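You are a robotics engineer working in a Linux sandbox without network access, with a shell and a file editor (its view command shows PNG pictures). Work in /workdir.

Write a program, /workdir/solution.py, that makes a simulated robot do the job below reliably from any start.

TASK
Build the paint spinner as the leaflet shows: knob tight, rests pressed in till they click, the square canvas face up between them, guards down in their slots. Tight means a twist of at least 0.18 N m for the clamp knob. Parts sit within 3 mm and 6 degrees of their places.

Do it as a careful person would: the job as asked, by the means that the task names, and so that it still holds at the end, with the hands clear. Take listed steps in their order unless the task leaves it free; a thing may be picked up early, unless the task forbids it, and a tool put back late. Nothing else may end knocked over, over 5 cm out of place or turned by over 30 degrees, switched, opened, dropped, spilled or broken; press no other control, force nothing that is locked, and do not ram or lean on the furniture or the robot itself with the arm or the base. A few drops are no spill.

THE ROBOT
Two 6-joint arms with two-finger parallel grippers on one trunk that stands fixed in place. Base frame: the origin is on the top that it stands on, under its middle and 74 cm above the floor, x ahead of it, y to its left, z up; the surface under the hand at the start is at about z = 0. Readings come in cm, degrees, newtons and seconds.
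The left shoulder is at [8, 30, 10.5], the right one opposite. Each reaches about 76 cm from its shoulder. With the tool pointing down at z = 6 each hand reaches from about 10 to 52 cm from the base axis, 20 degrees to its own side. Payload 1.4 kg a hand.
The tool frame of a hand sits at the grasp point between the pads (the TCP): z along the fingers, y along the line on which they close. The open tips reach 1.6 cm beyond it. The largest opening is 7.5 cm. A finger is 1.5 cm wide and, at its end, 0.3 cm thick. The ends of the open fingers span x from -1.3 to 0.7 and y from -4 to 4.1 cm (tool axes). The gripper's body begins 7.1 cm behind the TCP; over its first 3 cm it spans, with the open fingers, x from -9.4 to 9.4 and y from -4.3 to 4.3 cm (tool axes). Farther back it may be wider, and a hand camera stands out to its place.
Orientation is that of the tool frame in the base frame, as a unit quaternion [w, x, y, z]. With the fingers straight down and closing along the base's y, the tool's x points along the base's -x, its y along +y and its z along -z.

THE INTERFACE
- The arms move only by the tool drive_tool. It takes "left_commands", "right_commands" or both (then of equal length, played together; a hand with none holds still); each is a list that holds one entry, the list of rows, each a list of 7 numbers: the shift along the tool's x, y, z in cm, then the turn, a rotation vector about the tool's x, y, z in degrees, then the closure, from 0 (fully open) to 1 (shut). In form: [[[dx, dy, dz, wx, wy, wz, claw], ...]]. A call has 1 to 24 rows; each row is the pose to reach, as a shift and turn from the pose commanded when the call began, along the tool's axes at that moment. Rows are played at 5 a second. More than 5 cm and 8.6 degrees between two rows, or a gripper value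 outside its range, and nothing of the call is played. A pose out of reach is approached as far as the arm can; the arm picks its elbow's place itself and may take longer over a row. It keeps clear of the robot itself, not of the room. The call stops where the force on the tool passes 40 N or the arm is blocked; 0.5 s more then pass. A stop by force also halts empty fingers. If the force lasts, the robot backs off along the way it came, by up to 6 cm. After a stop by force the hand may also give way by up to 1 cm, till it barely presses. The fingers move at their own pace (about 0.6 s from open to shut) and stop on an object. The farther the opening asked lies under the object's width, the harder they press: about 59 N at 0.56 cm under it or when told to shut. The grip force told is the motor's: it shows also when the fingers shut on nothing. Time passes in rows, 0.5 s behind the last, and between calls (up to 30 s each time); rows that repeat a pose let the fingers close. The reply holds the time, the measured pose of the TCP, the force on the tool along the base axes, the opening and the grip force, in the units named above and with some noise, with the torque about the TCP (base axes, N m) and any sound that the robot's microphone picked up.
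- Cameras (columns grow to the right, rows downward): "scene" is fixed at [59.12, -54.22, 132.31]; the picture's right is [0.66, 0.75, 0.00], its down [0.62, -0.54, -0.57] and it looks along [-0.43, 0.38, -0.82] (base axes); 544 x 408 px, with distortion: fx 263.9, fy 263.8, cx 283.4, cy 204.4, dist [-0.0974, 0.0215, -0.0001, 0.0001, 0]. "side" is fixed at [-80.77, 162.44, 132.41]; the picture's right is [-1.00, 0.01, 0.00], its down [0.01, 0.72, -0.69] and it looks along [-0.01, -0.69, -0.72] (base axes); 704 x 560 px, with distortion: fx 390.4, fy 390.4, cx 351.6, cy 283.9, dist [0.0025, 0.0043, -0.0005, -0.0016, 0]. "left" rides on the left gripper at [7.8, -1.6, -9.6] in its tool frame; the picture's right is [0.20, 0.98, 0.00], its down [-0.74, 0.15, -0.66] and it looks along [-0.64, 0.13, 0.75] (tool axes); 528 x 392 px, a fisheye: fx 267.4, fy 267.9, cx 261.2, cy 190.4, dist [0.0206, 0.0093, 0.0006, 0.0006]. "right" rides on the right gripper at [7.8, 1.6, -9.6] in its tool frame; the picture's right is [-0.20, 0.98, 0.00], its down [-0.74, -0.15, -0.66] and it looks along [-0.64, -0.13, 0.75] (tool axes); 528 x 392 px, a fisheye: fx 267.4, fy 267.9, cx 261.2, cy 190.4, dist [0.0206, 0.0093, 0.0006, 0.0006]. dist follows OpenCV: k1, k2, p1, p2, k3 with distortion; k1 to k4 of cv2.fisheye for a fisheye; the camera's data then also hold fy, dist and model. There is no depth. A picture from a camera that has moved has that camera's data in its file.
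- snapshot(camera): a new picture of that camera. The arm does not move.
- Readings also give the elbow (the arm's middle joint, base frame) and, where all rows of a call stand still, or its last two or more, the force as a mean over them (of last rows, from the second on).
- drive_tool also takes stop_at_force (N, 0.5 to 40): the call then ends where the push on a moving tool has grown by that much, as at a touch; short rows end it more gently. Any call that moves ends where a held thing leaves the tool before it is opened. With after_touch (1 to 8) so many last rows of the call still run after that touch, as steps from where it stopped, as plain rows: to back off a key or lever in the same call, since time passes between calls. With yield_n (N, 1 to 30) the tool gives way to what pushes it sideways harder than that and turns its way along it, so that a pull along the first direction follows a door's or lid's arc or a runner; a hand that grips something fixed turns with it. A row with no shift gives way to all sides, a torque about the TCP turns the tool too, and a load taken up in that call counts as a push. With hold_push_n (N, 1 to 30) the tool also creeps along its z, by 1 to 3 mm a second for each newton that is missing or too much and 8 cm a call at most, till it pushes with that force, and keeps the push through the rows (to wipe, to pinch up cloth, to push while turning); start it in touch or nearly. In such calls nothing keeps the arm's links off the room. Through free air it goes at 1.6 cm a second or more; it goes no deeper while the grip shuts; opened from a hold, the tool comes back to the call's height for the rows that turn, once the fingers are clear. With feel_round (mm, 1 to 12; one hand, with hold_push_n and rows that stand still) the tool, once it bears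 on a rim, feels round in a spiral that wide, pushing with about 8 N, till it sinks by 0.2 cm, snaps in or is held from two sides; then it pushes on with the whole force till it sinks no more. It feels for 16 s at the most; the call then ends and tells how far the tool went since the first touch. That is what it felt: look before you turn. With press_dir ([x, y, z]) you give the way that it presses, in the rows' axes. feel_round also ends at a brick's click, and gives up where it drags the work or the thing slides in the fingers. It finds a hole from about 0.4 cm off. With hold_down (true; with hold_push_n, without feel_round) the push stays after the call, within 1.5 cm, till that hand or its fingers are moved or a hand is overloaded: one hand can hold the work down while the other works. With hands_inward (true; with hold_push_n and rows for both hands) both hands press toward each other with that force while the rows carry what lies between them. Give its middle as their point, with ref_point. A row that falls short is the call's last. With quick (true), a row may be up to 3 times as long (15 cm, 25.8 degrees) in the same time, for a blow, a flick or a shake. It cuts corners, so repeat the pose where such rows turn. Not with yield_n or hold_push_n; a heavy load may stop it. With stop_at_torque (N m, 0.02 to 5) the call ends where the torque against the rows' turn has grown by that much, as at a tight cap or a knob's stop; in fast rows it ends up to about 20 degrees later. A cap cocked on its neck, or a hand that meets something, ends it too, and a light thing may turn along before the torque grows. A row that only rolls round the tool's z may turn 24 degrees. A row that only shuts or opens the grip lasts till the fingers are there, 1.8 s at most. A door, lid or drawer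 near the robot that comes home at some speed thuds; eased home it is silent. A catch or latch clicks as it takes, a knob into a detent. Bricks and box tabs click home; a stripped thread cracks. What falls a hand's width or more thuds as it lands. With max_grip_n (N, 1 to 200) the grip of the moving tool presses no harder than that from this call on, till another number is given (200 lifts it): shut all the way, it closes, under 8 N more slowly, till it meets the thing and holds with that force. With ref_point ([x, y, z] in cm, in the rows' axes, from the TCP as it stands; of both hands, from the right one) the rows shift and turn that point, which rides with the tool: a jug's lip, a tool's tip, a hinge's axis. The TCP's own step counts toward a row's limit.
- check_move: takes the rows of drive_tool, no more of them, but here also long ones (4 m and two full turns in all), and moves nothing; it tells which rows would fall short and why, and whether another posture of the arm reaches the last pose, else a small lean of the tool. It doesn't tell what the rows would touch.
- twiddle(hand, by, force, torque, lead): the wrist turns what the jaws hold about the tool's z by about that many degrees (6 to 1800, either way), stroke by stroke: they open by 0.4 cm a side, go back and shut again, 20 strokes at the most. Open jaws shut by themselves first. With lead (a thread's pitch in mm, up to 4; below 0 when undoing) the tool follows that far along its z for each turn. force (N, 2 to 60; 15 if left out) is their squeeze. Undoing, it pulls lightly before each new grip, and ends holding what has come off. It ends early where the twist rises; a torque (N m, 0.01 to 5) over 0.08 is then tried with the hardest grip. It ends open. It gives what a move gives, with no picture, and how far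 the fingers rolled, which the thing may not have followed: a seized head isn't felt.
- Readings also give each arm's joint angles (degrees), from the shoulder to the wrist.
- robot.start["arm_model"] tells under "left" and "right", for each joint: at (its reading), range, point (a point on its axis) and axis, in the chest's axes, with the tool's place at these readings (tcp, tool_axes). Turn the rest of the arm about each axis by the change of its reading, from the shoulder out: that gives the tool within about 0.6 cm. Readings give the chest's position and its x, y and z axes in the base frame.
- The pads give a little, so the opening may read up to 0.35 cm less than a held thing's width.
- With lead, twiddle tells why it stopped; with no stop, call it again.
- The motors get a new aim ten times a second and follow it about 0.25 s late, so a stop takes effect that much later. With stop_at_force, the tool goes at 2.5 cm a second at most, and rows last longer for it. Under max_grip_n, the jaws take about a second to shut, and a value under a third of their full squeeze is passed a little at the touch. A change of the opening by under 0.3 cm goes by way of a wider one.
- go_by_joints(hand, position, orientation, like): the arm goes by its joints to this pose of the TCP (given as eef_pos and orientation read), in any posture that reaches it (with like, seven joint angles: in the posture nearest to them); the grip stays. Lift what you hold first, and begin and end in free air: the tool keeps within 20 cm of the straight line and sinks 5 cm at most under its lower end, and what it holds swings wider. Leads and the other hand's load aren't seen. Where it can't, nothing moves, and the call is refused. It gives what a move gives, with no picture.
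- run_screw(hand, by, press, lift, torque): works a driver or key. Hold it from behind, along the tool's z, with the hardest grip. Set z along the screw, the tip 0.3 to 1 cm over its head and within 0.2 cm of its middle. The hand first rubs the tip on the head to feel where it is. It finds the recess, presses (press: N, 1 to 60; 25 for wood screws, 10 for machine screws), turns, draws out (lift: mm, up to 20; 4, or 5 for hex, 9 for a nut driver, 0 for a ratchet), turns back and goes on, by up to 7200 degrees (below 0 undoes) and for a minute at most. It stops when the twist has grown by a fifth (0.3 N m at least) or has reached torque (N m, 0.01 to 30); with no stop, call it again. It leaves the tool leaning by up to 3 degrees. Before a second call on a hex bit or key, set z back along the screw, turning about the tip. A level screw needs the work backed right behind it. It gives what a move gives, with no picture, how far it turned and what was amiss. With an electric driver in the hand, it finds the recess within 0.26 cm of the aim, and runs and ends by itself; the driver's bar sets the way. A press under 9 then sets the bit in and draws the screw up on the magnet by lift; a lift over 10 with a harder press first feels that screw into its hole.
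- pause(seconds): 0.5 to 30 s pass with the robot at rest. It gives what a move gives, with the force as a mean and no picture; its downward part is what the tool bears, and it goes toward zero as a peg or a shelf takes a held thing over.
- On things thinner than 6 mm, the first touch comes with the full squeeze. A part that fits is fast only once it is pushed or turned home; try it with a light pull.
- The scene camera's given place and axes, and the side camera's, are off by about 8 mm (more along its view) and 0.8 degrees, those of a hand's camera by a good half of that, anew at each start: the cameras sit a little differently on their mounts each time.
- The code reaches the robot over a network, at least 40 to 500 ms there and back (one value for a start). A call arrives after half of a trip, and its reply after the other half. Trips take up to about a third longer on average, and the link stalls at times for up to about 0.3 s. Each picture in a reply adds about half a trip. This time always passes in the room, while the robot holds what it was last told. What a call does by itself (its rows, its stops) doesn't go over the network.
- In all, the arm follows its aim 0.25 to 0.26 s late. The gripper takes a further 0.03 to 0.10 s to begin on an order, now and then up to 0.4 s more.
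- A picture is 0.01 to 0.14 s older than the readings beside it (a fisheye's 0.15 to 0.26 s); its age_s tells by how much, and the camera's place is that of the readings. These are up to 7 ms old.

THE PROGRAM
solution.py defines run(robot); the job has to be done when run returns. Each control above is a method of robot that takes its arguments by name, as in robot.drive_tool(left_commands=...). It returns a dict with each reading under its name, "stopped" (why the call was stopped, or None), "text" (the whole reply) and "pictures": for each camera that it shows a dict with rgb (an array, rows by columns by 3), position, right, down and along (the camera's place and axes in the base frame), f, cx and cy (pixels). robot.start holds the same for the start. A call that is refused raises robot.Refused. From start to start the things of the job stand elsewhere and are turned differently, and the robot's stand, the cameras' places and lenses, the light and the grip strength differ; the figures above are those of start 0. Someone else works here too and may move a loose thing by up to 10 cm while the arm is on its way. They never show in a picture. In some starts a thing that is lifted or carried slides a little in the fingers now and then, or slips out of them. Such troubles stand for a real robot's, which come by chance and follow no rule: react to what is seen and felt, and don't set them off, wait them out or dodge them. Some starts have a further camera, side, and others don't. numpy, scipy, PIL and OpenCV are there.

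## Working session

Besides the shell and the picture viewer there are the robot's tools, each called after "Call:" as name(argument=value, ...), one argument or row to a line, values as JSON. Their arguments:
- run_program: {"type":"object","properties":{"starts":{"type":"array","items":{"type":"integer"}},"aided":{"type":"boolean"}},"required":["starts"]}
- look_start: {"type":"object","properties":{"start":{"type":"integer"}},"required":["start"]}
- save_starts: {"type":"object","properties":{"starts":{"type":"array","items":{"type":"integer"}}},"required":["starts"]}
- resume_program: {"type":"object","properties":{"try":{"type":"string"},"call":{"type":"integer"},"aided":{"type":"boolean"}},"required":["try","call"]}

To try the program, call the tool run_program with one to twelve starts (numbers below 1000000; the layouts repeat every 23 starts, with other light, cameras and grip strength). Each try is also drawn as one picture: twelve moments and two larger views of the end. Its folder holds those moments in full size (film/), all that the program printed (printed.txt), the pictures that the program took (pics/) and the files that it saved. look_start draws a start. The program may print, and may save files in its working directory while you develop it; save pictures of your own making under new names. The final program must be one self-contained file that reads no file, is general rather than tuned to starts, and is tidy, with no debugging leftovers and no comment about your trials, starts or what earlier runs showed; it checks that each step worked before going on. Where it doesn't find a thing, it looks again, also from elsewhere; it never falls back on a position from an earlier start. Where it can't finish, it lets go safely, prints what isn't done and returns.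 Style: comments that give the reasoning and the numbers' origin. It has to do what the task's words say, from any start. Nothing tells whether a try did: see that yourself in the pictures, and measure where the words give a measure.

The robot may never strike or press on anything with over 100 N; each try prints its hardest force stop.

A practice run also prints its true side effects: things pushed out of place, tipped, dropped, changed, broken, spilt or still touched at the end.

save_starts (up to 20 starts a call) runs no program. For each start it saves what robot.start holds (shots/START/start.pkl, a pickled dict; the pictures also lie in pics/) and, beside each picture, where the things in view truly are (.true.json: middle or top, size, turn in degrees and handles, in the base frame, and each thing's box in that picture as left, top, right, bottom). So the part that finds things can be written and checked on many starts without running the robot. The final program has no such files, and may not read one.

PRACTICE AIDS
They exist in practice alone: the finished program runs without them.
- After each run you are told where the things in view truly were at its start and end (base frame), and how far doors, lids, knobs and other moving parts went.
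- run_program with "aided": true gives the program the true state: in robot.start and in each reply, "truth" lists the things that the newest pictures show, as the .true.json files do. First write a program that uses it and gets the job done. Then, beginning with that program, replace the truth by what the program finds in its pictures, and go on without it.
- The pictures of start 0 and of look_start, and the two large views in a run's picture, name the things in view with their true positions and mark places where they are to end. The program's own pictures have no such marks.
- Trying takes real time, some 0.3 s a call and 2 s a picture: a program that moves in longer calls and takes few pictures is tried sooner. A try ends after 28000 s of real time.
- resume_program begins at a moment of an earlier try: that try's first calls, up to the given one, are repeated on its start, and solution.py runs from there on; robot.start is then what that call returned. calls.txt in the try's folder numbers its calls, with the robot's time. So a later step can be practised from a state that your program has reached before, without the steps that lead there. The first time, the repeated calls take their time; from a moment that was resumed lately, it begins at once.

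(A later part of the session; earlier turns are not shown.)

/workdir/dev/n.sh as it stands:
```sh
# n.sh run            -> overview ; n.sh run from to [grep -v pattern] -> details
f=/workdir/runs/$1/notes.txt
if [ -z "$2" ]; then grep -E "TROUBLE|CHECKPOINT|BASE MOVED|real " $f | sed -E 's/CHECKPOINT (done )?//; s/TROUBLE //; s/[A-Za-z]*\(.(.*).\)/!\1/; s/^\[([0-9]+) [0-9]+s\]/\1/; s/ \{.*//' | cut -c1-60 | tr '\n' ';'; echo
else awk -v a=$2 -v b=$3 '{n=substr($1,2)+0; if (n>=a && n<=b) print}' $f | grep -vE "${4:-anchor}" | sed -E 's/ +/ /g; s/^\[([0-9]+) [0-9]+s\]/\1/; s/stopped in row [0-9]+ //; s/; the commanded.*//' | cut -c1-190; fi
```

Call:
run_program(
  starts=[92,94,95,96,99,101,102,103,104,105,107,113],
  aided=true,
)

```text
start 92: the program ran to its end; ended at 2202 s after 948 calls; force stops 0; side effects: spin guard is still touched; picture: runs/025_start92/film.png
truly, at the start (base frame, cm): spinner base middle [38.9, -19.0, 3.8], turned -84.0 degrees; ball bearing middle [13.5, -26.5, 0.4], turned 88.0 degrees; brass spacer middle [45.6, -53.3, 0.7], turned -131.0 degrees; spinner hub middle [20.3, -24.6, 3.1], turned 92.0 degrees; black spinner arm middle [18.3, 7.7, 0.6], turned -43.0 degrees; orange spinner arm middle [13.3, -46.8, 0.6], turned -100.0 degrees; square canvas middle [41.7, -43.0, 4.2], turned -90.0 degrees; splash guard middle [43.0, 12.8, 7.5], turned -26.0 degrees; splash guard middle [41.3, 9.2, 7.5], turned -26.0 degrees; splash guard middle [39.5, 5.6, 7.5], turned -26.0 degrees; splash guard middle [37.8, 2.0, 7.5], turned -26.0 degrees; clamp knob middle [31.3, -51.9, 2.2], turned -152.0 degrees; canvas rest middle [21.1, -45.7, 2.2], turned 86.0 degrees; canvas rest middle [26.9, -46.2, 2.2], turned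 86.0 degrees; canvas rest middle [20.6, -51.5, 2.2], turned 86.0 degrees; canvas rest middle [26.4, -51.9, 2.2], turned 86.0 degrees
truly, at the end (base frame, cm): spinner base middle [38.9, -19.0, 3.8], turned -84.0 degrees; spinner hub middle [38.9, -19.0, 6.0], turned -134.0 degrees; black spinner arm middle [38.9, -19.0, 7.1], turned -16.0 degrees; orange spinner arm middle [38.9, -19.0, 7.1], turned 72.0 degrees; square canvas middle [39.0, -19.2, 10.3], turned -16.0 degrees; splash guard middle [27.2, -20.4, 7.8], turned -84.0 degrees; splash guard middle [41.3, 9.2, 7.5], turned -26.0 degrees; splash guard middle [37.8, -8.1, 16.8], turned 6.0 degrees; splash guard middle [37.8, 2.0, 7.5], turned -26.0 degrees; clamp knob middle [38.9, -19.0, 8.6], turned -19.0 degrees; canvas rest middle [41.0, -12.4, 8.7], turned -84.0 degrees; canvas rest middle [36.8, -25.7, 8.7], turned 69.0 degrees; canvas rest middle [45.6, -21.0, 8.6], turned 171.0 degrees; canvas rest middle [32.2, -17.0, 8.7], turned -4.0 degrees; guard stand middle [40.4, 7.4, 2.0], turned -116.0 degrees; paint spinner leaflet middle [64.7, -24.2, 13.3], turned -91.0 degrees
TimeoutError: dev time limit

start 94: the program ran to its end; ended at 1690 s after 737 calls; force stops 0; side effects: none; picture: runs/025_start94/film.png
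truly, at the start (base frame, cm): spinner base middle [35.8, -28.0, 3.8], turned -88.0 degrees; ball bearing middle [9.4, -42.3, 0.4], turned -39.0 degrees; ball bearing middle [13.2, -34.1, 0.4], turned 171.0 degrees; spinner hub middle [45.9, -63.3, 3.1], turned -1.0 degrees; black spinner arm middle [17.3, -21.6, 0.6], turned 80.0 degrees; orange spinner arm middle [6.6, -59.6, 0.6], turned -68.0 degrees; square canvas middle [46.8, -53.5, 4.2], turned -90.0 degrees; splash guard middle [37.9, 4.4, 7.5], turned -17.0 degrees; splash guard middle [36.7, 0.5, 7.5], turned -17.0 degrees; splash guard middle [35.5, -3.3, 7.5], turned -17.0 degrees; splash guard middle [34.3, -7.1, 7.5], turned -17.0 degrees; clamp knob middle [39.1, -60.5, 1.7], turned 128.0 degrees; canvas rest middle [23.1, -59.8, 2.2], turned 90.0 degrees; canvas rest middle [28.9, -59.8, 2.2], turned 90.0 degrees; short divider middle [41.5, 18.8, 0.5], turned -90.0 degrees; short frame rail middle [29.8, 22.5, 0.6], turned 0.0 degrees
truly, at the end (base frame, cm): spinner base middle [35.8, -28.0, 3.8], turned -88.0 degrees; spinner hub middle [35.9, -28.1, 6.0], turned -38.0 degrees; black spinner arm middle [35.9, -28.2, 7.1], turned -144.0 degrees; orange spinner arm middle [35.9, -28.2, 7.1], turned -56.0 degrees; square canvas middle [46.8, -53.5, 4.2], turned -90.0 degrees; splash guard middle [37.9, 4.4, 7.5], turned -17.0 degrees; splash guard middle [36.7, 0.5, 7.5], turned -17.0 degrees; splash guard middle [35.5, -3.3, 7.5], turned -17.0 degrees; splash guard middle [34.3, -7.1, 7.5], turned -17.0 degrees; clamp knob middle [35.9, -28.1, 8.6], turned -15.0 degrees; canvas rest middle [23.2, -54.1, 2.2], turned 91.0 degrees; canvas rest middle [29.0, -54.1, 2.2], turned 91.0 degrees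; canvas rest middle [30.2, -32.2, 8.6], turned 50.0 degrees; canvas rest middle [28.9, -59.2, 2.7], turned 83.0 degrees; spinner parts board middle [29.4, -53.7, 0.6], turned -90.0 degrees; canvas block middle [46.8, -53.5, 2.4], turned 90.0 degrees
<run_path>.Trouble: the fingers shut to 0.0 cm on the cross

start 95: the program ran to its end; ended at 1745 s after 745 calls; force stops 0; side effects: none; picture: runs/025_start95/film.png
truly, at the start (base frame, cm): spinner base middle [37.9, -5.6, 3.8], turned -90.0 degrees; ball bearing middle [17.3, 3.3, 1.2], turned -94.0 degrees; ball bearing middle [30.7, -42.1, 0.4], turned 88.0 degrees; brass spacer middle [12.3, 1.3, 0.7], turned 29.0 degrees; spinner hub middle [14.8, -34.3, 3.1], turned 111.0 degrees; black spinner arm middle [15.6, 4.6, 0.6], turned 91.0 degrees; orange spinner arm middle [23.3, 19.5, 0.6], turned -86.0 degrees; square canvas middle [46.8, -33.0, 4.2], turned -87.0 degrees; splash guard middle [45.2, 25.8, 7.5], turned -24.0 degrees; splash guard middle [43.6, 22.1, 7.5], turned -24.0 degrees; splash guard middle [42.0, 18.4, 7.5], turned -24.0 degrees; splash guard middle [40.4, 14.8, 7.5], turned -24.0 degrees; clamp knob middle [35.0, -36.3, 2.2], turned -24.0 degrees; canvas rest middle [24.1, -30.4, 2.2], turned 92.0 degrees; canvas rest middle [29.9, -30.2, 2.2], turned 92.0 degrees; canvas rest middle [24.3, -36.2, 2.2], turned 92.0 degrees
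truly, at the end (base frame, cm): spinner base middle [37.9, -5.6, 3.8], turned -90.0 degrees; spinner hub middle [38.0, -5.6, 6.0], turned -75.0 degrees; black spinner arm middle [38.1, -5.6, 7.1], turned 7.0 degrees; orange spinner arm middle [38.1, -5.6, 7.1], turned -85.0 degrees; square canvas middle [46.8, -33.0, 4.2], turned -87.0 degrees; splash guard middle [45.2, 25.8, 7.5], turned -24.0 degrees; splash guard middle [43.6, 22.1, 7.5], turned -24.0 degrees; splash guard middle [42.0, 18.4, 7.5], turned -24.0 degrees; splash guard middle [40.4, 14.8, 7.5], turned -24.0 degrees; clamp knob middle [38.0, -5.6, 8.6], turned 1.0 degrees; canvas rest middle [38.7, -12.6, 8.7], turned 171.0 degrees; canvas rest middle [29.5, -30.3, 3.1], turned 92.0 degrees; canvas rest middle [45.1, -4.8, 8.7], turned -127.0 degrees; canvas rest middle [29.8, -36.0, 3.1], turned 92.0 degrees; spinner parts board middle [30.5, -29.8, 0.6], turned -88.0 degrees; canvas block middle [46.8, -33.0, 2.4], turned 93.0 degrees
<run_path>.Trouble: no hand can bring a rest to the cross

start 96: the program ran to its end; ended at 1141 s after 507 calls; force stops 0; side effects: none; picture: runs/025_start96/film.png
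truly, at the start (base frame, cm): spinner base middle [39.9, -9.5, 3.8], turned -92.0 degrees; ball bearing middle [20.6, -21.7, 0.4], turned 133.0 degrees; ball bearing middle [52.0, -41.6, 0.4], turned -70.0 degrees; brass spacer middle [29.4, -48.6, 0.7], turned 75.0 degrees; spinner hub middle [22.0, -48.2, 3.1], turned -83.0 degrees; black spinner arm middle [8.3, 12.4, 0.6], turned 83.0 degrees; orange spinner arm middle [15.0, -11.5, 0.6], turned -160.0 degrees; square canvas middle [45.3, -31.5, 4.2], turned -89.0 degrees; splash guard middle [37.3, 23.5, 7.5], turned 20.0 degrees; splash guard middle [38.9, 19.5, 7.5], turned 20.0 degrees; splash guard middle [40.3, 15.4, 7.5], turned 20.0 degrees; splash guard middle [41.7, 12.0, 7.5], turned 20.0 degrees; clamp knob middle [35.4, -41.1, 2.2], turned 86.0 degrees; canvas rest middle [23.7, -34.4, 2.2], turned 86.0 degrees; canvas rest middle [29.5, -34.8, 2.2], turned 86.0 degrees; canvas rest middle [23.3, -40.1, 2.2], turned 86.0 degrees
truly, at the end (base frame, cm): spinner base middle [39.9, -9.5, 3.8], turned -92.0 degrees; ball bearing middle [40.0, -9.5, 5.1], turned -57.0 degrees; spinner hub middle [39.9, -9.5, 6.0], turned 111.0 degrees; black spinner arm middle [39.9, -9.5, 7.1], turned 72.0 degrees; orange spinner arm middle [40.0, -9.5, 7.1], turned -19.0 degrees; square canvas middle [45.3, -31.5, 4.2], turned -89.0 degrees; splash guard middle [37.3, 23.5, 7.5], turned 20.0 degrees; splash guard middle [38.9, 19.5, 7.5], turned 20.0 degrees; splash guard middle [40.3, 15.5, 7.5], turned 20.0 degrees; splash guard middle [41.7, 12.0, 7.5], turned 20.0 degrees; clamp knob middle [39.9, -9.5, 8.6], turned -76.0 degrees; canvas rest middle [23.7, -34.4, 2.2], turned 86.0 degrees; canvas rest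 middle [29.5, -34.8, 2.2], turned 86.0 degrees; canvas rest middle [23.3, -40.1, 2.2], turned 86.0 degrees; canvas rest middle [29.0, -40.6, 2.2], turned 86.0 degrees; short frame rail middle [29.8, 37.1, 0.6], turned 0.0 degrees
TimeoutError: dev time limit

start 99: the program ran to its end; ended at 1634 s after 718 calls; force stops 0; side effects: spin guard is still touched; picture: runs/025_start99/film.png
truly, at the start (base frame, cm): spinner base middle [39.6, -20.1, 3.8], turned -87.0 degrees; ball bearing middle [20.0, -15.6, 0.4], turned 5.0 degrees; brass spacer middle [28.2, -41.2, 1.9], turned -172.0 degrees; spinner hub middle [12.5, -42.0, 3.1], turned 99.0 degrees; black spinner arm middle [22.2, 7.3, 0.6], turned 62.0 degrees; orange spinner arm middle [10.9, -12.7, 0.6], turned -118.0 degrees; square canvas middle [45.4, -48.7, 4.2], turned -103.0 degrees; splash guard middle [44.3, 14.6, 7.5], turned 1.0 degrees; splash guard middle [44.4, 10.6, 7.5], turned 1.0 degrees; splash guard middle [44.5, 6.6, 7.5], turned 1.0 degrees; splash guard middle [44.5, 2.6, 7.5], turned 1.0 degrees; clamp knob middle [33.6, -53.8, 2.2], turned 79.0 degrees; canvas rest middle [22.7, -45.8, 2.2], turned 79.0 degrees; canvas rest middle [28.4, -46.9, 2.2], turned 79.0 degrees; canvas rest middle [21.6, -51.5, 2.2], turned 79.0 degrees; canvas rest middle [27.3, -52.6, 2.2], turned 79.0 degrees
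truly, at the end (base frame, cm): spinner base middle [39.6, -20.1, 3.8], turned -87.0 degrees; spinner hub middle [39.5, -20.2, 6.0], turned -10.0 degrees; black spinner arm middle [39.5, -20.2, 7.1], turned -124.0 degrees; orange spinner arm middle [39.5, -20.2, 7.1], turned 147.0 degrees; square canvas middle [39.4, -20.0, 10.4], turned -33.0 degrees; splash guard middle [44.3, 14.4, 7.5], turned 1.0 degrees; splash guard middle [44.6, 10.5, 12.5], turned 0.0 degrees; splash guard middle [44.5, 6.6, 7.5], turned 1.0 degrees; splash guard middle [40.2, -31.8, 7.8], turned 3.0 degrees; clamp knob middle [39.5, -20.2, 8.6], turned 3.0 degrees; canvas rest middle [45.4, -24.0, 8.7], turned 164.0 degrees; canvas rest middle [33.6, -16.3, 8.8], turned -15.0 degrees; canvas rest middle [43.5, -14.4, 8.7], turned -90.0 degrees; canvas rest middle [35.6, -26.0, 8.8], turned 57.0 degrees; guard stand middle [44.4, 8.6, 2.0], turned -89.0 degrees; long divider middle [34.3, 21.5, 0.5], turned 0.0 degrees
ValueError: cannot convert float NaN to integer

start 101: the program ran to its end; ended at 1076 s after 456 calls; force stops 0; side effects: spin knob is still touched; picture: runs/025_start101/film.png
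truly, at the start (base frame, cm): spinner base middle [39.0, 1.2, 3.8], turned -93.0 degrees; ball bearing middle [18.9, -39.7, 0.4], turned -168.0 degrees; ball bearing middle [19.5, 1.2, 0.4], turned 10.0 degrees; brass spacer middle [43.3, -34.1, 0.7], turned -20.0 degrees; spinner hub middle [35.6, -22.3, 4.3], turned 89.0 degrees; black spinner arm middle [15.1, 11.8, 0.6], turned -140.0 degrees; orange spinner arm middle [13.8, -15.3, 0.6], turned -111.0 degrees; square canvas middle [47.1, -22.8, 4.2], turned -91.0 degrees; splash guard middle [49.0, 34.0, 7.5], turned -22.0 degrees; splash guard middle [47.5, 30.3, 7.5], turned -22.0 degrees; splash guard middle [45.9, 26.6, 7.5], turned -22.0 degrees; splash guard middle [44.4, 22.9, 7.5], turned -22.0 degrees; clamp knob middle [40.3, -30.0, 1.6], turned -84.0 degrees; canvas rest middle [23.4, -23.0, 2.2], turned 89.0 degrees; canvas rest middle [29.2, -23.1, 2.2], turned 89.0 degrees; canvas rest middle [23.3, -28.8, 2.2], turned 89.0 degrees
truly, at the end (base frame, cm): spinner base middle [39.0, 1.2, 3.8], turned -93.0 degrees; ball bearing middle [39.1, 1.2, 5.1], turned -53.0 degrees; ball bearing middle [39.1, 1.2, 2.9], turned 1.0 degrees; brass spacer middle [39.1, 1.2, 4.0], turned 22.0 degrees; spinner hub middle [39.2, 1.2, 6.0], turned 125.0 degrees; black spinner arm middle [39.2, 1.1, 7.1], turned -164.0 degrees; orange spinner arm middle [39.2, 1.1, 7.1], turned 106.0 degrees; square canvas middle [47.1, -22.8, 4.2], turned -91.0 degrees; splash guard middle [49.0, 34.0, 7.5], turned -22.0 degrees; splash guard middle [47.5, 30.3, 7.5], turned -22.0 degrees; splash guard middle [45.9, 26.6, 7.5], turned -22.0 degrees; splash guard middle [44.4, 22.9, 7.5], turned -22.0 degrees; clamp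 knob middle [39.2, 1.1, 9.0], turned -156.0 degrees; canvas rest middle [23.4, -23.0, 2.2], turned 89.0 degrees; canvas rest middle [29.2, -23.1, 2.2], turned 89.0 degrees; canvas rest middle [23.3, -28.8, 2.2], turned 89.0 degrees
TimeoutError: dev time limit

start 102: the program ran to its end; ended at 1823 s after 813 calls; force stops 0; side effects: none; picture: runs/025_start102/film.png
truly, at the start (base frame, cm): spinner base middle [39.5, 1.0, 3.8], turned -90.0 degrees; ball bearing middle [20.1, -10.8, 0.4], turned -48.0 degrees; ball bearing middle [52.6, -31.6, 0.4], turned -8.0 degrees; brass spacer middle [21.0, 11.8, 0.7], turned -9.0 degrees; spinner hub middle [13.6, -16.4, 3.1], turned -81.0 degrees; black spinner arm middle [15.1, 12.2, 0.6], turned -82.0 degrees; orange spinner arm middle [21.9, 2.4, 0.6], turned -86.0 degrees; square canvas middle [47.1, -21.3, 4.2], turned -89.0 degrees; splash guard middle [42.0, 34.1, 7.5], turned 3.0 degrees; splash guard middle [42.2, 30.1, 7.5], turned 3.0 degrees; splash guard middle [42.4, 26.1, 7.5], turned 3.0 degrees; splash guard middle [42.6, 22.1, 7.5], turned 3.0 degrees; clamp knob middle [36.1, -30.5, 2.2], turned 102.0 degrees; canvas rest middle [23.0, -27.3, 2.2], turned 102.0 degrees; canvas rest middle [28.6, -26.1, 2.2], turned 102.0 degrees; canvas rest middle [24.1, -33.0, 2.2], turned 102.0 degrees
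truly, at the end (base frame, cm): spinner base middle [39.5, 1.0, 3.8], turned -90.0 degrees; black spinner arm middle [39.5, 0.8, 7.1], turned -141.0 degrees; orange spinner arm middle [39.4, 0.8, 7.1], turned -51.0 degrees; square canvas middle [39.4, 0.8, 10.3], turned -51.0 degrees; splash guard middle [27.9, 1.1, 7.8], turned -90.0 degrees; splash guard middle [39.4, 12.7, 7.8], turned 0.0 degrees; splash guard middle [39.6, -10.8, 7.8], turned 0.0 degrees; splash guard middle [52.7, 0.6, 6.5], turned -90.0 degrees; clamp knob middle [39.4, 0.9, 8.6], turned 143.0 degrees; canvas rest middle [35.1, 6.2, 8.7], turned -6.0 degrees; canvas rest middle [44.9, 5.2, 8.7], turned -100.0 degrees; canvas rest middle [34.1, -3.6, 8.8], turned 111.0 degrees; canvas rest middle [43.8, -4.6, 8.7], turned 168.0 degrees; short frame rail middle [29.8, 47.1, 0.6], turned 0.0 degrees; spinner parts board middle [29.1, -25.7, 0.6], turned -78.0 degrees; long divider middle [34.3, 41.5, 0.5], turned 0.0 degrees

start 103: the program ran to its end; ended at 1762 s after 792 calls; force stops 1, the hardest at 40 N; side effects: spin arm low is still touched; spin rest is still touched; picture: runs/025_start103/film.png
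truly, at the start (base frame, cm): spinner base middle [38.5, -27.7, 3.8], turned -91.0 degrees; ball bearing middle [18.5, -21.8, 0.4], turned -26.0 degrees; ball bearing middle [11.5, -42.0, 0.4], turned 18.0 degrees; brass spacer middle [12.4, -54.8, 0.7], turned -157.0 degrees; spinner hub middle [34.4, -69.1, 3.1], turned 38.0 degrees; black spinner arm middle [22.2, -12.5, 0.6], turned -90.0 degrees; orange spinner arm middle [15.9, -23.1, 0.6], turned 108.0 degrees; square canvas middle [46.8, -53.5, 4.2], turned -90.0 degrees; splash guard middle [40.9, 3.9, 7.5], turned 12.0 degrees; splash guard middle [41.8, 0.0, 7.5], turned 12.0 degrees; splash guard middle [42.6, -3.9, 7.5], turned 12.0 degrees; splash guard middle [43.5, -7.8, 7.5], turned 12.0 degrees; clamp knob middle [37.0, -58.7, 2.2], turned 97.0 degrees; canvas rest middle [24.2, -54.5, 2.2], turned 97.0 degrees; canvas rest middle [30.0, -53.7, 2.2], turned 97.0 degrees; canvas rest middle [24.9, -60.2, 2.2], turned 97.0 degrees
truly, at the end (base frame, cm): spinner base middle [38.2, -27.1, 3.8], turned -91.0 degrees; ball bearing middle [42.0, -30.6, 1.7], turned 39.0 degrees; ball bearing middle [38.2, -27.1, 2.9], turned 9.0 degrees; brass spacer middle [38.2, -27.2, 4.0], turned -92.0 degrees; spinner hub middle [39.0, -28.9, 6.2], turned -144.0 degrees; black spinner arm middle [39.3, -29.4, 7.1], turned -62.0 degrees; orange spinner arm middle [39.3, -29.4, 7.1], turned -152.0 degrees; square canvas middle [46.8, -53.5, 4.2], turned -90.0 degrees; splash guard middle [40.9, 3.9, 7.5], turned 12.0 degrees; splash guard middle [41.8, 0.0, 7.5], turned 12.0 degrees; splash guard middle [42.6, -3.9, 7.5], turned 12.0 degrees; splash guard middle [43.5, -7.8, 7.5], turned 12.0 degrees; clamp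 knob middle [39.7, -30.3, 8.3], turned -144.0 degrees; canvas rest middle [24.2, -54.7, 2.2], turned 99.0 degrees; canvas rest middle [39.9, -33.7, 12.2], turned 143.0 degrees; canvas rest middle [45.8, -27.1, 8.6], turned -121.0 degrees
TimeoutError: dev time limit

start 104: the program ran to its end; ended at 2060 s after 941 calls; force stops 0; side effects: none; picture: runs/025_start104/film.png
truly, at the start (base frame, cm): spinner base middle [39.7, 0.1, 3.8], turned -93.0 degrees; ball bearing middle [14.0, 10.4, 1.2], turned 26.0 degrees; ball bearing middle [6.4, -16.4, 0.4], turned 64.0 degrees; brass spacer middle [14.4, -10.5, 0.7], turned -176.0 degrees; spinner hub middle [29.3, -36.6, 3.1], turned 111.0 degrees; black spinner arm middle [53.5, 30.8, 0.6], turned -159.0 degrees; orange spinner arm middle [14.2, 8.6, 0.6], turned -163.0 degrees; square canvas middle [46.4, -23.8, 4.2], turned -87.0 degrees; splash guard middle [29.1, 31.8, 7.5], turned 2.0 degrees; splash guard middle [29.2, 27.5, 7.5], turned 2.0 degrees; splash guard middle [29.3, 23.3, 7.5], turned 2.0 degrees; splash guard middle [29.5, 19.5, 7.5], turned 2.0 degrees; clamp knob middle [35.3, -29.8, 2.2], turned 90.0 degrees; canvas rest middle [23.1, -24.0, 2.2], turned 90.0 degrees; canvas rest middle [28.9, -24.0, 2.2], turned 90.0 degrees; canvas rest middle [23.1, -29.8, 2.2], turned 90.0 degrees
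truly, at the end (base frame, cm): spinner base middle [39.7, 0.1, 3.8], turned -93.0 degrees; spinner hub middle [39.8, 0.1, 6.0], turned -99.0 degrees; black spinner arm middle [39.7, 0.2, 7.1], turned -40.0 degrees; orange spinner arm middle [39.7, 0.2, 7.1], turned 48.0 degrees; square canvas middle [39.6, 0.1, 10.3], turned -42.0 degrees; splash guard middle [40.4, 11.8, 7.8], turned -3.0 degrees; splash guard middle [28.1, 0.9, 7.8], turned -93.0 degrees; splash guard middle [39.1, -11.5, 7.8], turned -3.0 degrees; splash guard middle [51.5, -0.5, 7.8], turned 87.0 degrees; clamp knob middle [39.8, 0.1, 8.6], turned -152.0 degrees; canvas rest middle [34.4, 4.7, 8.7], turned 21.0 degrees; canvas rest middle [44.4, 5.4, 8.7], turned -131.0 degrees; canvas rest middle [45.0, -4.3, 8.7], turned -163.0 degrees; canvas rest middle [35.1, -5.0, 8.7], turned 63.0 degrees; short frame rail middle [29.8, 47.1, 0.6], turned 0.0 degrees; long divider middle [34.3, 41.5, 0.5], turned 0.0 degrees

start 105: the program ran to its end; ended at 857 s after 355 calls; force stops 0; side effects: none; picture: runs/025_start105/film.png
truly, at the start (base frame, cm): spinner base middle [39.5, -19.0, 3.8], turned -90.0 degrees; ball bearing middle [18.7, -18.8, 1.6], turned 62.0 degrees; ball bearing middle [16.5, -32.5, 1.2], turned -83.0 degrees; brass spacer middle [32.9, -36.6, 0.8], turned -73.0 degrees; spinner hub middle [24.4, -42.6, 4.3], turned 98.0 degrees; black spinner arm middle [13.0, -11.4, 0.6], turned 179.0 degrees; orange spinner arm middle [18.9, -24.4, 0.6], turned -95.0 degrees; square canvas middle [45.2, -44.7, 4.2], turned -71.0 degrees; splash guard middle [28.8, 11.4, 7.5], turned -8.0 degrees; splash guard middle [28.3, 7.4, 7.5], turned -8.0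 degrees; splash guard middle [27.8, 3.5, 7.5], turned -8.0 degrees; splash guard middle [27.3, -0.5, 7.5], turned -8.0 degrees; clamp knob middle [33.4, -53.0, 2.2], turned 171.0 degrees; canvas rest middle [19.9, -49.1, 2.2], turned 106.0 degrees; canvas rest middle [25.5, -47.4, 2.2], turned 106.0 degrees; canvas rest middle [21.6, -54.6, 2.2], turned 106.0 degrees
truly, at the end (base frame, cm): spinner base middle [39.5, -19.0, 3.8], turned -90.0 degrees; ball bearing middle [39.4, -19.0, 2.9], turned 60.0 degrees; ball bearing middle [17.5, -32.6, 1.2], turned -83.0 degrees; brass spacer middle [39.5, -19.0, 4.0], turned -99.0 degrees; spinner hub middle [24.4, -42.5, 4.3], turned 98.0 degrees; black spinner arm middle [13.0, -11.4, 0.6], turned 179.0 degrees; orange spinner arm middle [19.3, -24.1, 0.6], turned -90.0 degrees; square canvas middle [45.2, -44.7, 4.2], turned -71.0 degrees; splash guard middle [28.8, 11.4, 7.5], turned -8.0 degrees; splash guard middle [28.3, 7.4, 7.5], turned -8.0 degrees; splash guard middle [27.8, 3.5, 7.5], turned -8.0 degrees; splash guard middle [27.3, -0.5, 7.5], turned -8.0 degrees; clamp knob middle [33.4, -53.0, 2.2], turned 171.0 degrees; canvas rest middle [19.9, -49.1, 2.2], turned 107.0 degrees; canvas rest middle [25.5, -47.4, 2.2], turned 107.0 degrees; canvas rest middle [21.6, -54.6, 2.2], turned 107.0 degrees
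TimeoutError: dev time limit

start 107: the program ran to its end; ended at 1937 s after 883 calls; force stops 0; side effects: none; picture: runs/025_start107/film.png
truly, at the start (base frame, cm): spinner base middle [39.5, -9.0, 3.8], turned -90.0 degrees; ball bearing middle [15.9, -32.9, 0.4], turned -32.0 degrees; ball bearing middle [48.1, -49.9, 0.4], turned 96.0 degrees; spinner hub middle [23.0, -13.9, 4.3], turned -172.0 degrees; black spinner arm middle [10.1, -14.2, 0.6], turned -141.0 degrees; orange spinner arm middle [22.2, -13.0, 0.6], turned -90.0 degrees; square canvas middle [46.8, -33.5, 4.2], turned -90.0 degrees; splash guard middle [45.6, 20.9, 7.5], turned -16.0 degrees; splash guard middle [44.5, 17.1, 7.5], turned -16.0 degrees; splash guard middle [43.4, 13.2, 7.5], turned -16.0 degrees; splash guard middle [42.3, 9.4, 7.5], turned -16.0 degrees; clamp knob middle [35.7, -39.8, 2.2], turned 86.0 degrees; canvas rest middle [24.0, -33.2, 2.2], turned 86.0 degrees; canvas rest middle [29.8, -33.6, 2.2], turned 86.0 degrees; canvas rest middle [23.6, -39.0, 2.2], turned 86.0 degrees; canvas rest middle [29.3, -39.4, 2.2], turned 86.0 degrees
truly, at the end (base frame, cm): spinner base middle [39.6, -9.1, 3.8], turned -90.0 degrees; ball bearing middle [39.6, -9.1, 2.9], turned -28.0 degrees; ball bearing middle [39.6, -9.1, 5.1], turned -112.0 degrees; spinner hub middle [39.5, -9.2, 6.0], turned 49.0 degrees; black spinner arm middle [39.5, -9.2, 7.1], turned 148.0 degrees; orange spinner arm middle [39.5, -9.2, 7.1], turned 57.0 degrees; square canvas middle [39.3, -9.1, 10.3], turned -33.0 degrees; splash guard middle [39.4, 2.7, 7.8], turned 0.0 degrees; splash guard middle [27.9, -9.1, 7.8], turned -90.0 degrees; splash guard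 middle [51.3, -9.0, 7.8], turned -90.0 degrees; splash guard middle [39.8, -20.8, 7.8], turned 0.0 degrees; clamp knob middle [39.5, -9.2, 8.6], turned -12.0 degrees; canvas rest middle [35.7, -15.0, 8.7], turned 95.0 degrees; canvas rest middle [33.6, -5.4, 8.7], turned -62.0 degrees; canvas rest middle [43.3, -3.4, 8.7], turned -65.0 degrees; canvas rest middle [45.4, -12.9, 8.7], turned 174.0 degrees

start 113: the program ran to its end; ended at 698 s after 299 calls; force stops 0; side effects: none; picture: runs/025_start113/film.png
truly, at the start (base frame, cm): spinner base middle [39.7, -19.1, 3.8], turned -89.0 degrees; ball bearing middle [4.0, -51.6, 0.4], turned 171.0 degrees; brass spacer middle [18.7, -23.8, 0.7], turned 87.0 degrees; spinner hub middle [26.7, -59.6, 3.1], turned 0.0 degrees; black spinner arm middle [23.6, 3.6, 0.6], turned 89.0 degrees; orange spinner arm middle [18.7, -11.3, 0.6], turned 86.0 degrees; square canvas middle [46.6, -44.3, 4.2], turned -89.0 degrees; splash guard middle [37.7, 12.9, 7.5], turned 2.0 degrees; splash guard middle [37.8, 8.9, 7.5], turned 2.0 degrees; splash guard middle [38.0, 4.9, 7.5], turned 2.0 degrees; splash guard middle [38.1, 0.9, 7.5], turned 2.0 degrees; clamp knob middle [36.4, -52.2, 2.2], turned 80.0 degrees; canvas rest middle [25.5, -44.3, 2.2], turned 80.0 degrees; canvas rest middle [31.2, -45.3, 2.2], turned 80.0 degrees; canvas rest middle [24.4, -50.0, 2.2], turned 80.0 degrees; canvas rest middle [30.1, -51.0, 2.2], turned 80.0 degrees
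truly, at the end (base frame, cm): spinner base middle [39.7, -19.1, 3.8], turned -89.0 degrees; spinner hub middle [39.7, -19.1, 6.0], turned 1.0 degrees; black spinner arm middle [22.6, 8.0, 0.6], turned 89.0 degrees; orange spinner arm middle [18.7, -11.3, 0.6], turned 86.0 degrees; square canvas middle [46.6, -44.3, 4.2], turned -89.0 degrees; splash guard middle [37.7, 12.9, 7.5], turned 2.0 degrees; splash guard middle [37.8, 8.9, 7.5], turned 2.0 degrees; splash guard middle [38.0, 4.9, 7.5], turned 2.0 degrees; splash guard middle [38.1, 0.9, 7.5], turned 2.0 degrees; clamp knob middle [36.4, -52.2, 2.2], turned 80.0 degrees; canvas rest middle [25.5, -44.3, 2.2], turned 80.0 degrees; canvas rest middle [31.2, -45.3, 2.2], turned 80.0 degrees; canvas rest middle [24.4, -50.0, 2.2], turned 80.0 degrees; canvas rest middle [30.1, -51.0, 2.2], turned 80.0 degrees; guard stand middle [37.9, 6.9, 2.0], turned -88.0 degrees; long divider middle [34.3, 21.5, 0.5], turned 0.0 degrees
<run_path>.Trouble: there is no free way for the right arm
```

```bash
cd /workdir; for s in 92 94 95 96 99 101 102 103 104 105 107 113; do echo "== $s"; sh dev/n.sh 025_start$s | sed -E 's/stopped in row [0-9]+ //g; s/ (lower|upper) bearing/ b/g; s/ spacer;/ s;/; s/ rest ([1-4]);/ r\1;/g; s/ guard ([1-4]);/ g\1;/g'; done
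```

```text
== 92
100 survey;158 b;190 s;208 !(right hand): the held thing left the ;271 b;297 hub;347 black arm;447 orange arm;540 knob;598 r1;651 r2;709 r3;766 r4;810 canvas;893 g1;948 real 2575 cpu 168;
== 94
94 survey;105 !the bearing is no longer where it was;145 b;186 s;298 b;334 hub;375 black arm;411 orange arm;546 knob;585 r1;699 !the rest does not click;720 !the fingers shut to 0.0 cm on the cross;728 !the fingers shut to 0.0 cm on the cross;736 !the fingers shut to 0.0 cm on the cross;737 real 2168 cpu 161;
== 95
94 survey;128 b;161 s;207 b;241 hub;276 black arm;321 orange arm;428 knob;526 !the rest does not click;580 r1;680 !the rest does not click;737 r2;745 !no hand can bring a rest to the cross;745 !no hand can bring a rest to the cross;745 !no hand can bring a rest to the cross;745 real 2536 cpu 116;
== 96
107 survey;134 b;170 s;206 b;239 hub;282 black arm;352 orange arm;466 !the knob does not come tight;471 !the knob is no longer where it was;507 real 1379 cpu 108;
== 99
103 survey;135 b;179 s;208 b;253 hub;291 black arm;327 orange arm;420 knob;466 r1;516 r2;568 r3;613 r4;658 canvas;702 g1;718 real 2006 cpu 148;
== 101
88 survey;116 b;154 s;190 b;216 hub;263 black arm;295 orange arm;328 !the knob is no longer where it was;355 !the knob is no longer where it was;456 real 1258 cpu 161;
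== 102
93 survey;120 b;150 s;182 b;213 hub;253 black arm;285 orange arm;384 knob;430 r1;488 r2;539 r3;601 r4;652 canvas;692 g1;727 g2;769 g3;811 g4;813 real 2287 cpu 162;
== 103
99 survey;102 !the fingers meet something beside the bearing;172 b;210 s;224 !the fingers meet something beside the bearing;254 !the fingers meet something beside the bearing;316 b;344 hub;376 black arm;414 orange arm;526 knob;560 r1;614 r2;729 !the rest does not click;792 real 2324 cpu 171;
== 104
93 survey;122 b;173 s;220 b;254 hub;301 black arm;305 !the orange arm is no longer where it was;356 !a straight move leaves the right arm's reach;411 orange arm;504 knob;538 r1;589 r2;649 r3;696 r4;746 canvas;788 g1;829 g2;866 g3;882 !the guard is no longer where it was;939 g4;941 real 2492 cpu 198;
== 105
94 survey;130 b;198 s;355 real 1050 cpu 203;
== 107
90 survey;121 b;151 s;180 b;214 hub;266 black arm;301 orange arm;388 knob;428 r1;478 r2;528 r3;572 r4;613 canvas;650 g1;690 g2;761 g3;880 g4;883 real 2378 cpu 153;
== 113
92 survey;119 b;145 s;237 b;269 hub;299 !there is no free way for the right arm;299 !there is no free way for the right arm;299 !there is no free way for the right arm;299 real 902 cpu 186;
```

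```bash
cd /workdir && sh dev/n.sh 025_start95 428 580 "anchor|stopped|text" | cut -c1-200 | sed -E 's/array//g; s/\| ora ([^|]*)\| res/|\1|/' | head -90
```

```text
428 cross 0.9 (0.20 -0.27 6.40 t0.4 y94.7) | ora 0.1,-0.2 z6.5 y-85 t0
428 lower 0.79 (0.13 -0.23 6.39 t0.1 y6.3) | bla 0.1,-0.2 z6.5 y6 t0
428 confirm knob 119 0.73 (0.02 -0.13 7.77 t0.3 y34.1) | kno 0.0,-0.1 z7.7 y0 t0
428 CHECKPOINT done knob
428 steady 4 -0.15 0 1 23
433 cross 0.88 (0.12 -0.22 6.48 t0.2 y94.4) | ora 0.1,-0.2 z6.5 y-85 t0
433 lower 0.73 (0.19 -0.23 6.46 t0.3 y5.9) | bla 0.1,-0.2 z6.5 y6 t0
437 cross gripped left F0,1,0 M-0.07 w2.55 | ora 0.2,-0.2 z6.5 y-87 t0
437 == rest 117 right 1.7 [ 0.5 0. -0.87] [-0.56 0. 2.01] 5.0 (0.67 -7.28 7.65 t0.0 y64.4)
439 sight rest 0.9 [ 0.09 0.25 -0.03]
442 sight rest 0.77 [-0.02 0.01 0.04]
443 gripped 2.66 [ 0.06 0. 0.16 -0. 0.16 -0. ]
446 held rest 0.77 [ 0.27 0.01 -0.12 0.51 -1.65 0. ] (0.41 -7.12 11.15 t1.4 y64.4) | res 0.4,-7.5 z10.4 y154 t1
446 cross 0.81 (0.01 -0.02 6.49 t0.2 y93.4) | ora 0.2,-0.2 z6.5 y-86 t0
446 lower 0.72 (0.07 -0.05 6.44 t0.1 y4.4) | bla 0.2,-0.2 z6.5 y5 t0
449 held rest 0.63 [ 0.04 -0.05 -0.02 -0.77 0.18 0. ] (0.44 -7.06 8.99 t0.6 y63.3) | res 0.3,-7.4 z8.2 y154 t2
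449 cross 0.72 (0.11 -0.08 6.47 t0.3 y92.9) | ora 0.2,-0.2 z6.5 y-86 t0
449 lower 0.6 (0.13 -0.05 6.48 t0.4 y5.4) | bla 0.2,-0.2 z6.5 y5 t0
453 slide 0.8 (0.39 -7.15 8.50 t0.5 y62.8) F1,0,1 M-0.05 w2.66 | res 0.3,-7.5 z7.7 y153 t2
454 bear 7 ('F-2,1,6 M0.03 w2.55', ([ 0.06, 0.16, -0.1 ])) ('F-1,-1,7 M-0.01 w2.66', ([-0.15, -0.02, -0.16])) |0.2,-0.2 z6.5 y-86 t0 | 0.3,-7.5 z7.6 y153 t2
455 felt -0.05 F-1,0,8 M0.01 w2.66 | res 0.3,-7.5 z7.6 y154 t2
456 bear 0 ('F3,-3,2 M-0.01 w2.55', ([0.04, 0.13, 0.04])) ('F-1,0,0 M0.04 w2.66', ([ 0.12, -0.32, 0.17])) |0.2,-0.1 z6.5 y-86 t0 | 0.4,-7.9 z7.6 y154 t1
457 slide 3.4 (0.34 -7.97 10.98 t0.4 y63.0) F1,0,-1 M0.06 w2.66 | res 0.3,-8.4 z10.2 y153 t1
458 held rest 0.68 [-0.09 -0.01 0.07 -0.27 -0.22 0. ] (0.30 -8.06 11.06 t0.6 y63.0) | res 0.3,-8.3 z10.2 y153 t1
458 cross 0.82 (0.06 0.07 6.51 t0.0 y94.0) | ora 0.2,-0.1 z6.5 y-86 t0
458 lower 0.65 (0.13 0.03 6.48 t0.2 y5.3) | bla 0.2,-0.1 z6.5 y6 t0
464 held rest 0.65 [ 0.17 -0. -0.11 0.16 -0.74 0. ] (0.68 -6.83 8.80 t0.6 y64.0) | res 0.6,-7.2 z8.1 y154 t2
464 cross 0.69 (0.15 -0.01 6.47 t0.1 y93.6) | ora 0.2,-0.1 z6.5 y-86 t0
464 lower 0.62 (0.15 0.01 6.47 t0.5 y5.9) | bla 0.2,-0.1 z6.5 y6 t0
467 slide 0.8 (0.56 -7.15 8.39 t0.3 y63.7) F0,-1,1 M-0.02 w2.66 | res 0.4,-7.6 z7.7 y154 t3
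468 bear 7 ('F2,-2,10 M0.08 w2.55', ([ 0.02, 0.18, -0.12])) ('F-3,-2,9 M-0.03 w2.66', ([-0. , -0.15, -0.2 ])) |0.2,-0.1 z6.5 y-86 t0 | 0.5,-7.5 z7.6 y154 t3
469 felt 0.02 F0,-1,8 M0.00 w2.66 | res 0.5,-7.5 z7.6 y154 t2
470 bear 0 ('F3,-2,2 M0.04 w2.55', ([-0.03, 0.09, 0.05])) ('F-1,-1,-2 M0.00 w2.66', ([-0.09, 0.06, 0.23])) |0.2,-0.1 z6.4 y-85 t1 | 0.4,-7.5 z7.7 y154 t2
471 slide 3.4 (0.38 -7.11 11.24 t0.2 y63.8) F0,0,-2 M0.03 w2.66 | res 0.2,-7.5 z10.4 y154 t3
472 held rest 0.62 [-0.02 -0.04 0.02 -0.47 0.75 -0. ] (0.39 -7.15 11.24 t1.0 y63.8) | res 0.2,-7.5 z10.4 y154 t3
472 cross 0.83 (0.15 0.10 6.52 t0.1 y94.3) | ora 0.2,-0.1 z6.4 y-85 t1
472 lower 0.61 (0.21 0.09 6.50 t0.3 y5.6) | bla 0.2,-0.1 z6.4 y6 t1
478 held rest 0.68 [ 0.16 0. -0.09 -0.05 -1.7 -0. ] (0.71 -6.57 8.96 t1.8 y64.4) | res 0.5,-7.0 z8.3 y155 t2
478 cross 0.73 (0.21 -0.01 6.48 t0.2 y93.9) | ora 0.2,-0.1 z6.4 y-85 t1
478 lower 0.6 (0.22 0.06 6.48 t0.6 y6.4) | bla 0.2,-0.1 z6.4 y6 t1
484 slide 0.8 (0.72 -7.06 8.35 t0.2 y63.4) F1,0,1 M0.00 w2.66 | res 0.4,-7.4 z7.7 y154 t4
485 bear 7 ('F0,1,8 M-0.01 w2.55', ([-0.08, 0.12, -0.11])) ('F-2,-1,4 M0.02 w2.66', ([-0.01, -0.16, -0.25])) |0.2,-0.1 z6.5 y-85 t0 | 0.3,-7.4 z7.6 y154 t4
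486 felt -0.14 F0,-1,8 M0.02 w2.66 | res 0.3,-7.4 z7.5 y153 t3
487 bear 13 ('F-2,2,16 M0.01 w2.55', ([-0.05, 0.18, -0.24])) ('F0,-1,16 M-0.02 w2.66', ([ 0.01, -0.04, -0.07])) |0.2,-0.1 z6.4 y-85 t0 | 0.3,-7.4 z7.5 y153 t3
488 bear 19 ('F-1,1,24 M0.04 w2.55', ([-0.17, 0.3 , -0.46])) ('F-2,-2,21 M-0.03 w2.66', ([-0.04, -0.03, -0.41])) |0.2,0.0 z6.4 y-85 t0 | 0.3,-7.3 z7.5 y153 t3
489 bear 25 ('F0,0,27 M0.01 w2.55', ([-0.22, 0.36, -0.92])) ('F-3,-2,25 M0.02 w2.66', ([-0.21, -0.1 , -0.73])) |0.2,-0.1 z6.4 y-85 t0 | 0.4,-7.3 z7.5 y153 t3
490 bear 0 ('F-1,1,-2 M-0.01 w2.55', ([-0.1 , 0.09, 0.09])) ('F-2,-1,-1 M0.03 w2.66', ([0.04, 0.08, 0.19])) |0.2,-0.1 z6.4 y-85 t1 | 0.3,-7.3 z7.6 y153 t3
491 slide 3.4 (0.59 -7.02 11.26 t0.4 y63.1) F-2,0,-2 M-0.03 w2.66 | res 0.2,-7.3 z10.6 y153 t4
492 held rest 0.54 [-0.08 -0.01 0.04 0.05 2.06 -0. ] (0.42 -6.89 11.30 t2.2 y63.2) | res 0.2,-7.3 z10.6 y153 t4
492 cross 0.82 (0.10 0.12 6.49 t0.1 y94.5) | ora 0.2,-0.1 z6.4 y-85 t1
492 lower 0.65 (0.17 0.09 6.46 t0.3 y5.9) | bla 0.2,-0.1 z6.5 y6 t1
498 held rest 0.62 [ 0.08 -0.02 -0.06 -0.55 -0.64 -0. ] (0.63 -7.09 9.11 t1.3 y64.7) | res 0.4,-7.6 z8.5 y155 t1
498 cross 0.74 (0.14 -0.04 6.47 t0.1 y93.9) | ora 0.2,-0.1 z6.4 y-85 t1
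498 lower 0.62 (0.15 0.04 6.48 t0.6 y6.9) | bla 0.2,-0.1 z6.5 y6 t1
502 slide 0.8 (0.54 -7.13 8.41 t0.8 y63.8) F0,0,1 M-0.02 w2.66 | res 0.2,-7.8 z7.8 y154 t3
503 bear 7 ('F0,0,9 M0.03 w2.55', ([-0.11, 0.18, -0.09])) ('F2,0,8 M0.00 w2.66', ([-0.29, -0.03, -0.31])) |0.2,-0.1 z6.4 y-85 t0 | 0.0,-7.8 z7.5 y154 t3
504 felt -0.03 F0,0,8 M-0.01 w2.66 | res 0.0,-7.9 z7.6 y154 t1
505 bear 13 ('F0,-1,17 M0.00 w2.55', ([-0.03, 0.23, -0.23])) ('F-2,-2,15 M0.02 w2.66', ([ 0.01, -0.01, -0.12])) |0.2,-0.1 z6.4 y-85 t0 | 0.1,-7.8 z7.6 y154 t1
506 bear 19 ('F0,0,24 M-0.05 w2.55', ([-0.14, 0.29, -0.45])) ('F-1,-2,21 M-0.02 w2.66', ([-0.07, -0.1 , -0.3 ])) |0.2,-0.1 z6.4 y-85 t0 | 0.1,-7.8 z7.6 y154 t1
507 bear 25 ('F0,0,27 M0.01 w2.55', ([-0.16, 0.37, -0.78])) ('F0,-2,24 M-0.02 w2.66', ([-0.24, -0.14, -0.77])) |0.2,-0.1 z6.4 y-85 t0 | 0.1,-7.8 z7.6 y154 t1
508 bear 0 ('F-2,2,-2 M-0.05 w2.55', ([-0.03, 0.1 , 0.07])) ('F1,0,0 M0.00 w2.66', ([0.1 , 0.13, 0.16])) |0.2,-0.1 z6.4 y-85 t1 | 0.1,-7.8 z7.6 y154 t1
509 slide 3.4 (0.34 -7.24 11.14 t0.4 y64.1) F-3,-1,-2 M-0.01 w2.66 | res 0.0,-7.9 z10.5 y154 t2
510 held rest 0.73 [ 0.05 0.01 0.02 0.41 -1.36 0. ] (0.27 -7.41 11.16 t1.7 y64.1) | res 0.0,-7.9 z10.5 y154 t2
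510 cross 0.83 (0.19 -0.07 6.50 t0.1 y94.2) | ora 0.2,-0.1 z6.4 y-85 t1
510 lower 0.68 (0.26 -0.07 6.44 t0.4 y5.8) | bla 0.2,-0.1 z6.5 y6 t1
516 held rest 0.62 [-0.1 0.04 0.06 -0.14 -0.41 0. ] (0.79 -7.25 8.91 t0.1 y64.1) | res 0.6,-7.7 z8.2 y154 t4
516 cross 0.74 (0.21 -0.05 6.47 t0.1 y93.8) | ora 0.2,-0.1 z6.4 y-85 t1
516 lower 0.59 (0.20 0.02 6.47 t0.5 y6.7) | bla 0.2,-0.1 z6.5 y6 t1
519 slide 0.8 (0.62 -7.16 8.46 t0.4 y63.9) F0,0,1 M0.04 w2.66 | res 0.7,-7.5 z7.7 y154 t4
520 bear 7 ('F2,-1,10 M0.02 w2.55', ([-0.02, 0.17, -0.09])) ('F-1,-1,5 M0.03 w2.66', ([-0.07, -0.08, -0.26])) |0.2,-0.1 z6.4 y-85 t0 | 0.7,-7.5 z7.5 y154 t4
521 felt -0.05 F0,-1,8 M-0.03 w2.66 | res 0.7,-7.5 z7.6 y154 t3
522 bear 13 ('F-2,2,16 M-0.03 w2.55', ([-0.08, 0.19, -0.24])) ('F-1,-1,15 M-0.04 w2.66', ([ 0.02, -0.03, -0.13])) |0.2,-0.1 z6.4 y-85 t1 | 0.7,-7.5 z7.5 y154 t3
523 bear 19 ('F-1,1,23 M0.00 w2.55', ([-0.15, 0.23, -0.38])) ('F-1,-2,22 M0.03 w2.66', ([-0.03, -0.08, -0.41])) |0.2,-0.1 z6.4 y-85 t1 | 0.8,-7.5 z7.5 y154 t3
524 bear 25 ('F-1,2,27 M0.01 w2.55', ([-0.24, 0.31, -0.92])) ('F-1,-3,24 M0.03 w2.66', ([-0.19, -0.08, -0.82])) |0.3,-0.1 z6.4 y-85 t1 | 0.8,-7.4 z7.5 y154 t3
525 bear 0 ('F-1,1,0 M-0.01 w2.55', ([-0.08, 0.1 , 0.07])) ('F0,-1,0 M-0.01 w2.66', ([0.08, 0.12, 0.13])) |0.2,-0.1 z6.4 y-85 t1 | 0.7,-7.4 z7.6 y154 t3
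526 slide 3.4 (0.45 -7.14 11.18 t0.2 y64.0) F-1,0,-2 M-0.03 w2.66 | res 0.5,-7.5 z10.4 y154 t4
526 TROUBLE Trouble('the rest does not click')
533 slide -0.25 (-8.23 -24.50 1.82 t0.3 y1.3) F-3,0,3 M-0.02 w2.66 
539 steady 8 -0.7 0 1 23
542 cross 0.84 (0.11 0.00 6.49 t0.2 y94.8) | ora 0.1,0.0 z6.5 y-85 t0
542 lower 0.59 (0.20 0.06 6.49 t0.1 y6.8) | bla 0.1,0.0 z6.5 y7 t0
545 cross gripped left F-3,3,1 M-0.06 w2.55 | ora 0.2,0.0 z6.5 y-85 t0
545 == rest 115 right 1.42 [ 0.5 0. -0.87] [-0.56 0. 2.01] 5.0 (0.71 -7.05 7.65 t0.0 y49.8)
547 sight rest 0.88 [ 0.17 0.14 -0.04]
550 sight rest 0.8 [-0.04 0.09 0.07]
554 sight rest 0.86 [-0.03 -0.05 0.01]
555 gripped 2.63 [-0.15 0. -0.16 0. -0.12 0. ]
558 held rest 0.56 [ 0.1 -0. -0.06 -0.06 -0.66 -0. ] (0.26 -7.20 10.65 t0.7 y49.6) | res 0.3,-7.4 z9.8 y170 t1
558 cross 0.79 (0.01 0.12 6.46 t0.6 y94.6) | ora 0.1,-0.1 z6.5 y-85 t0
558 lower 0.71 (0.05 0.17 6.44 t0.4 y6.8) | bla 0.1,-0.1 z6.5 y6 t0
```

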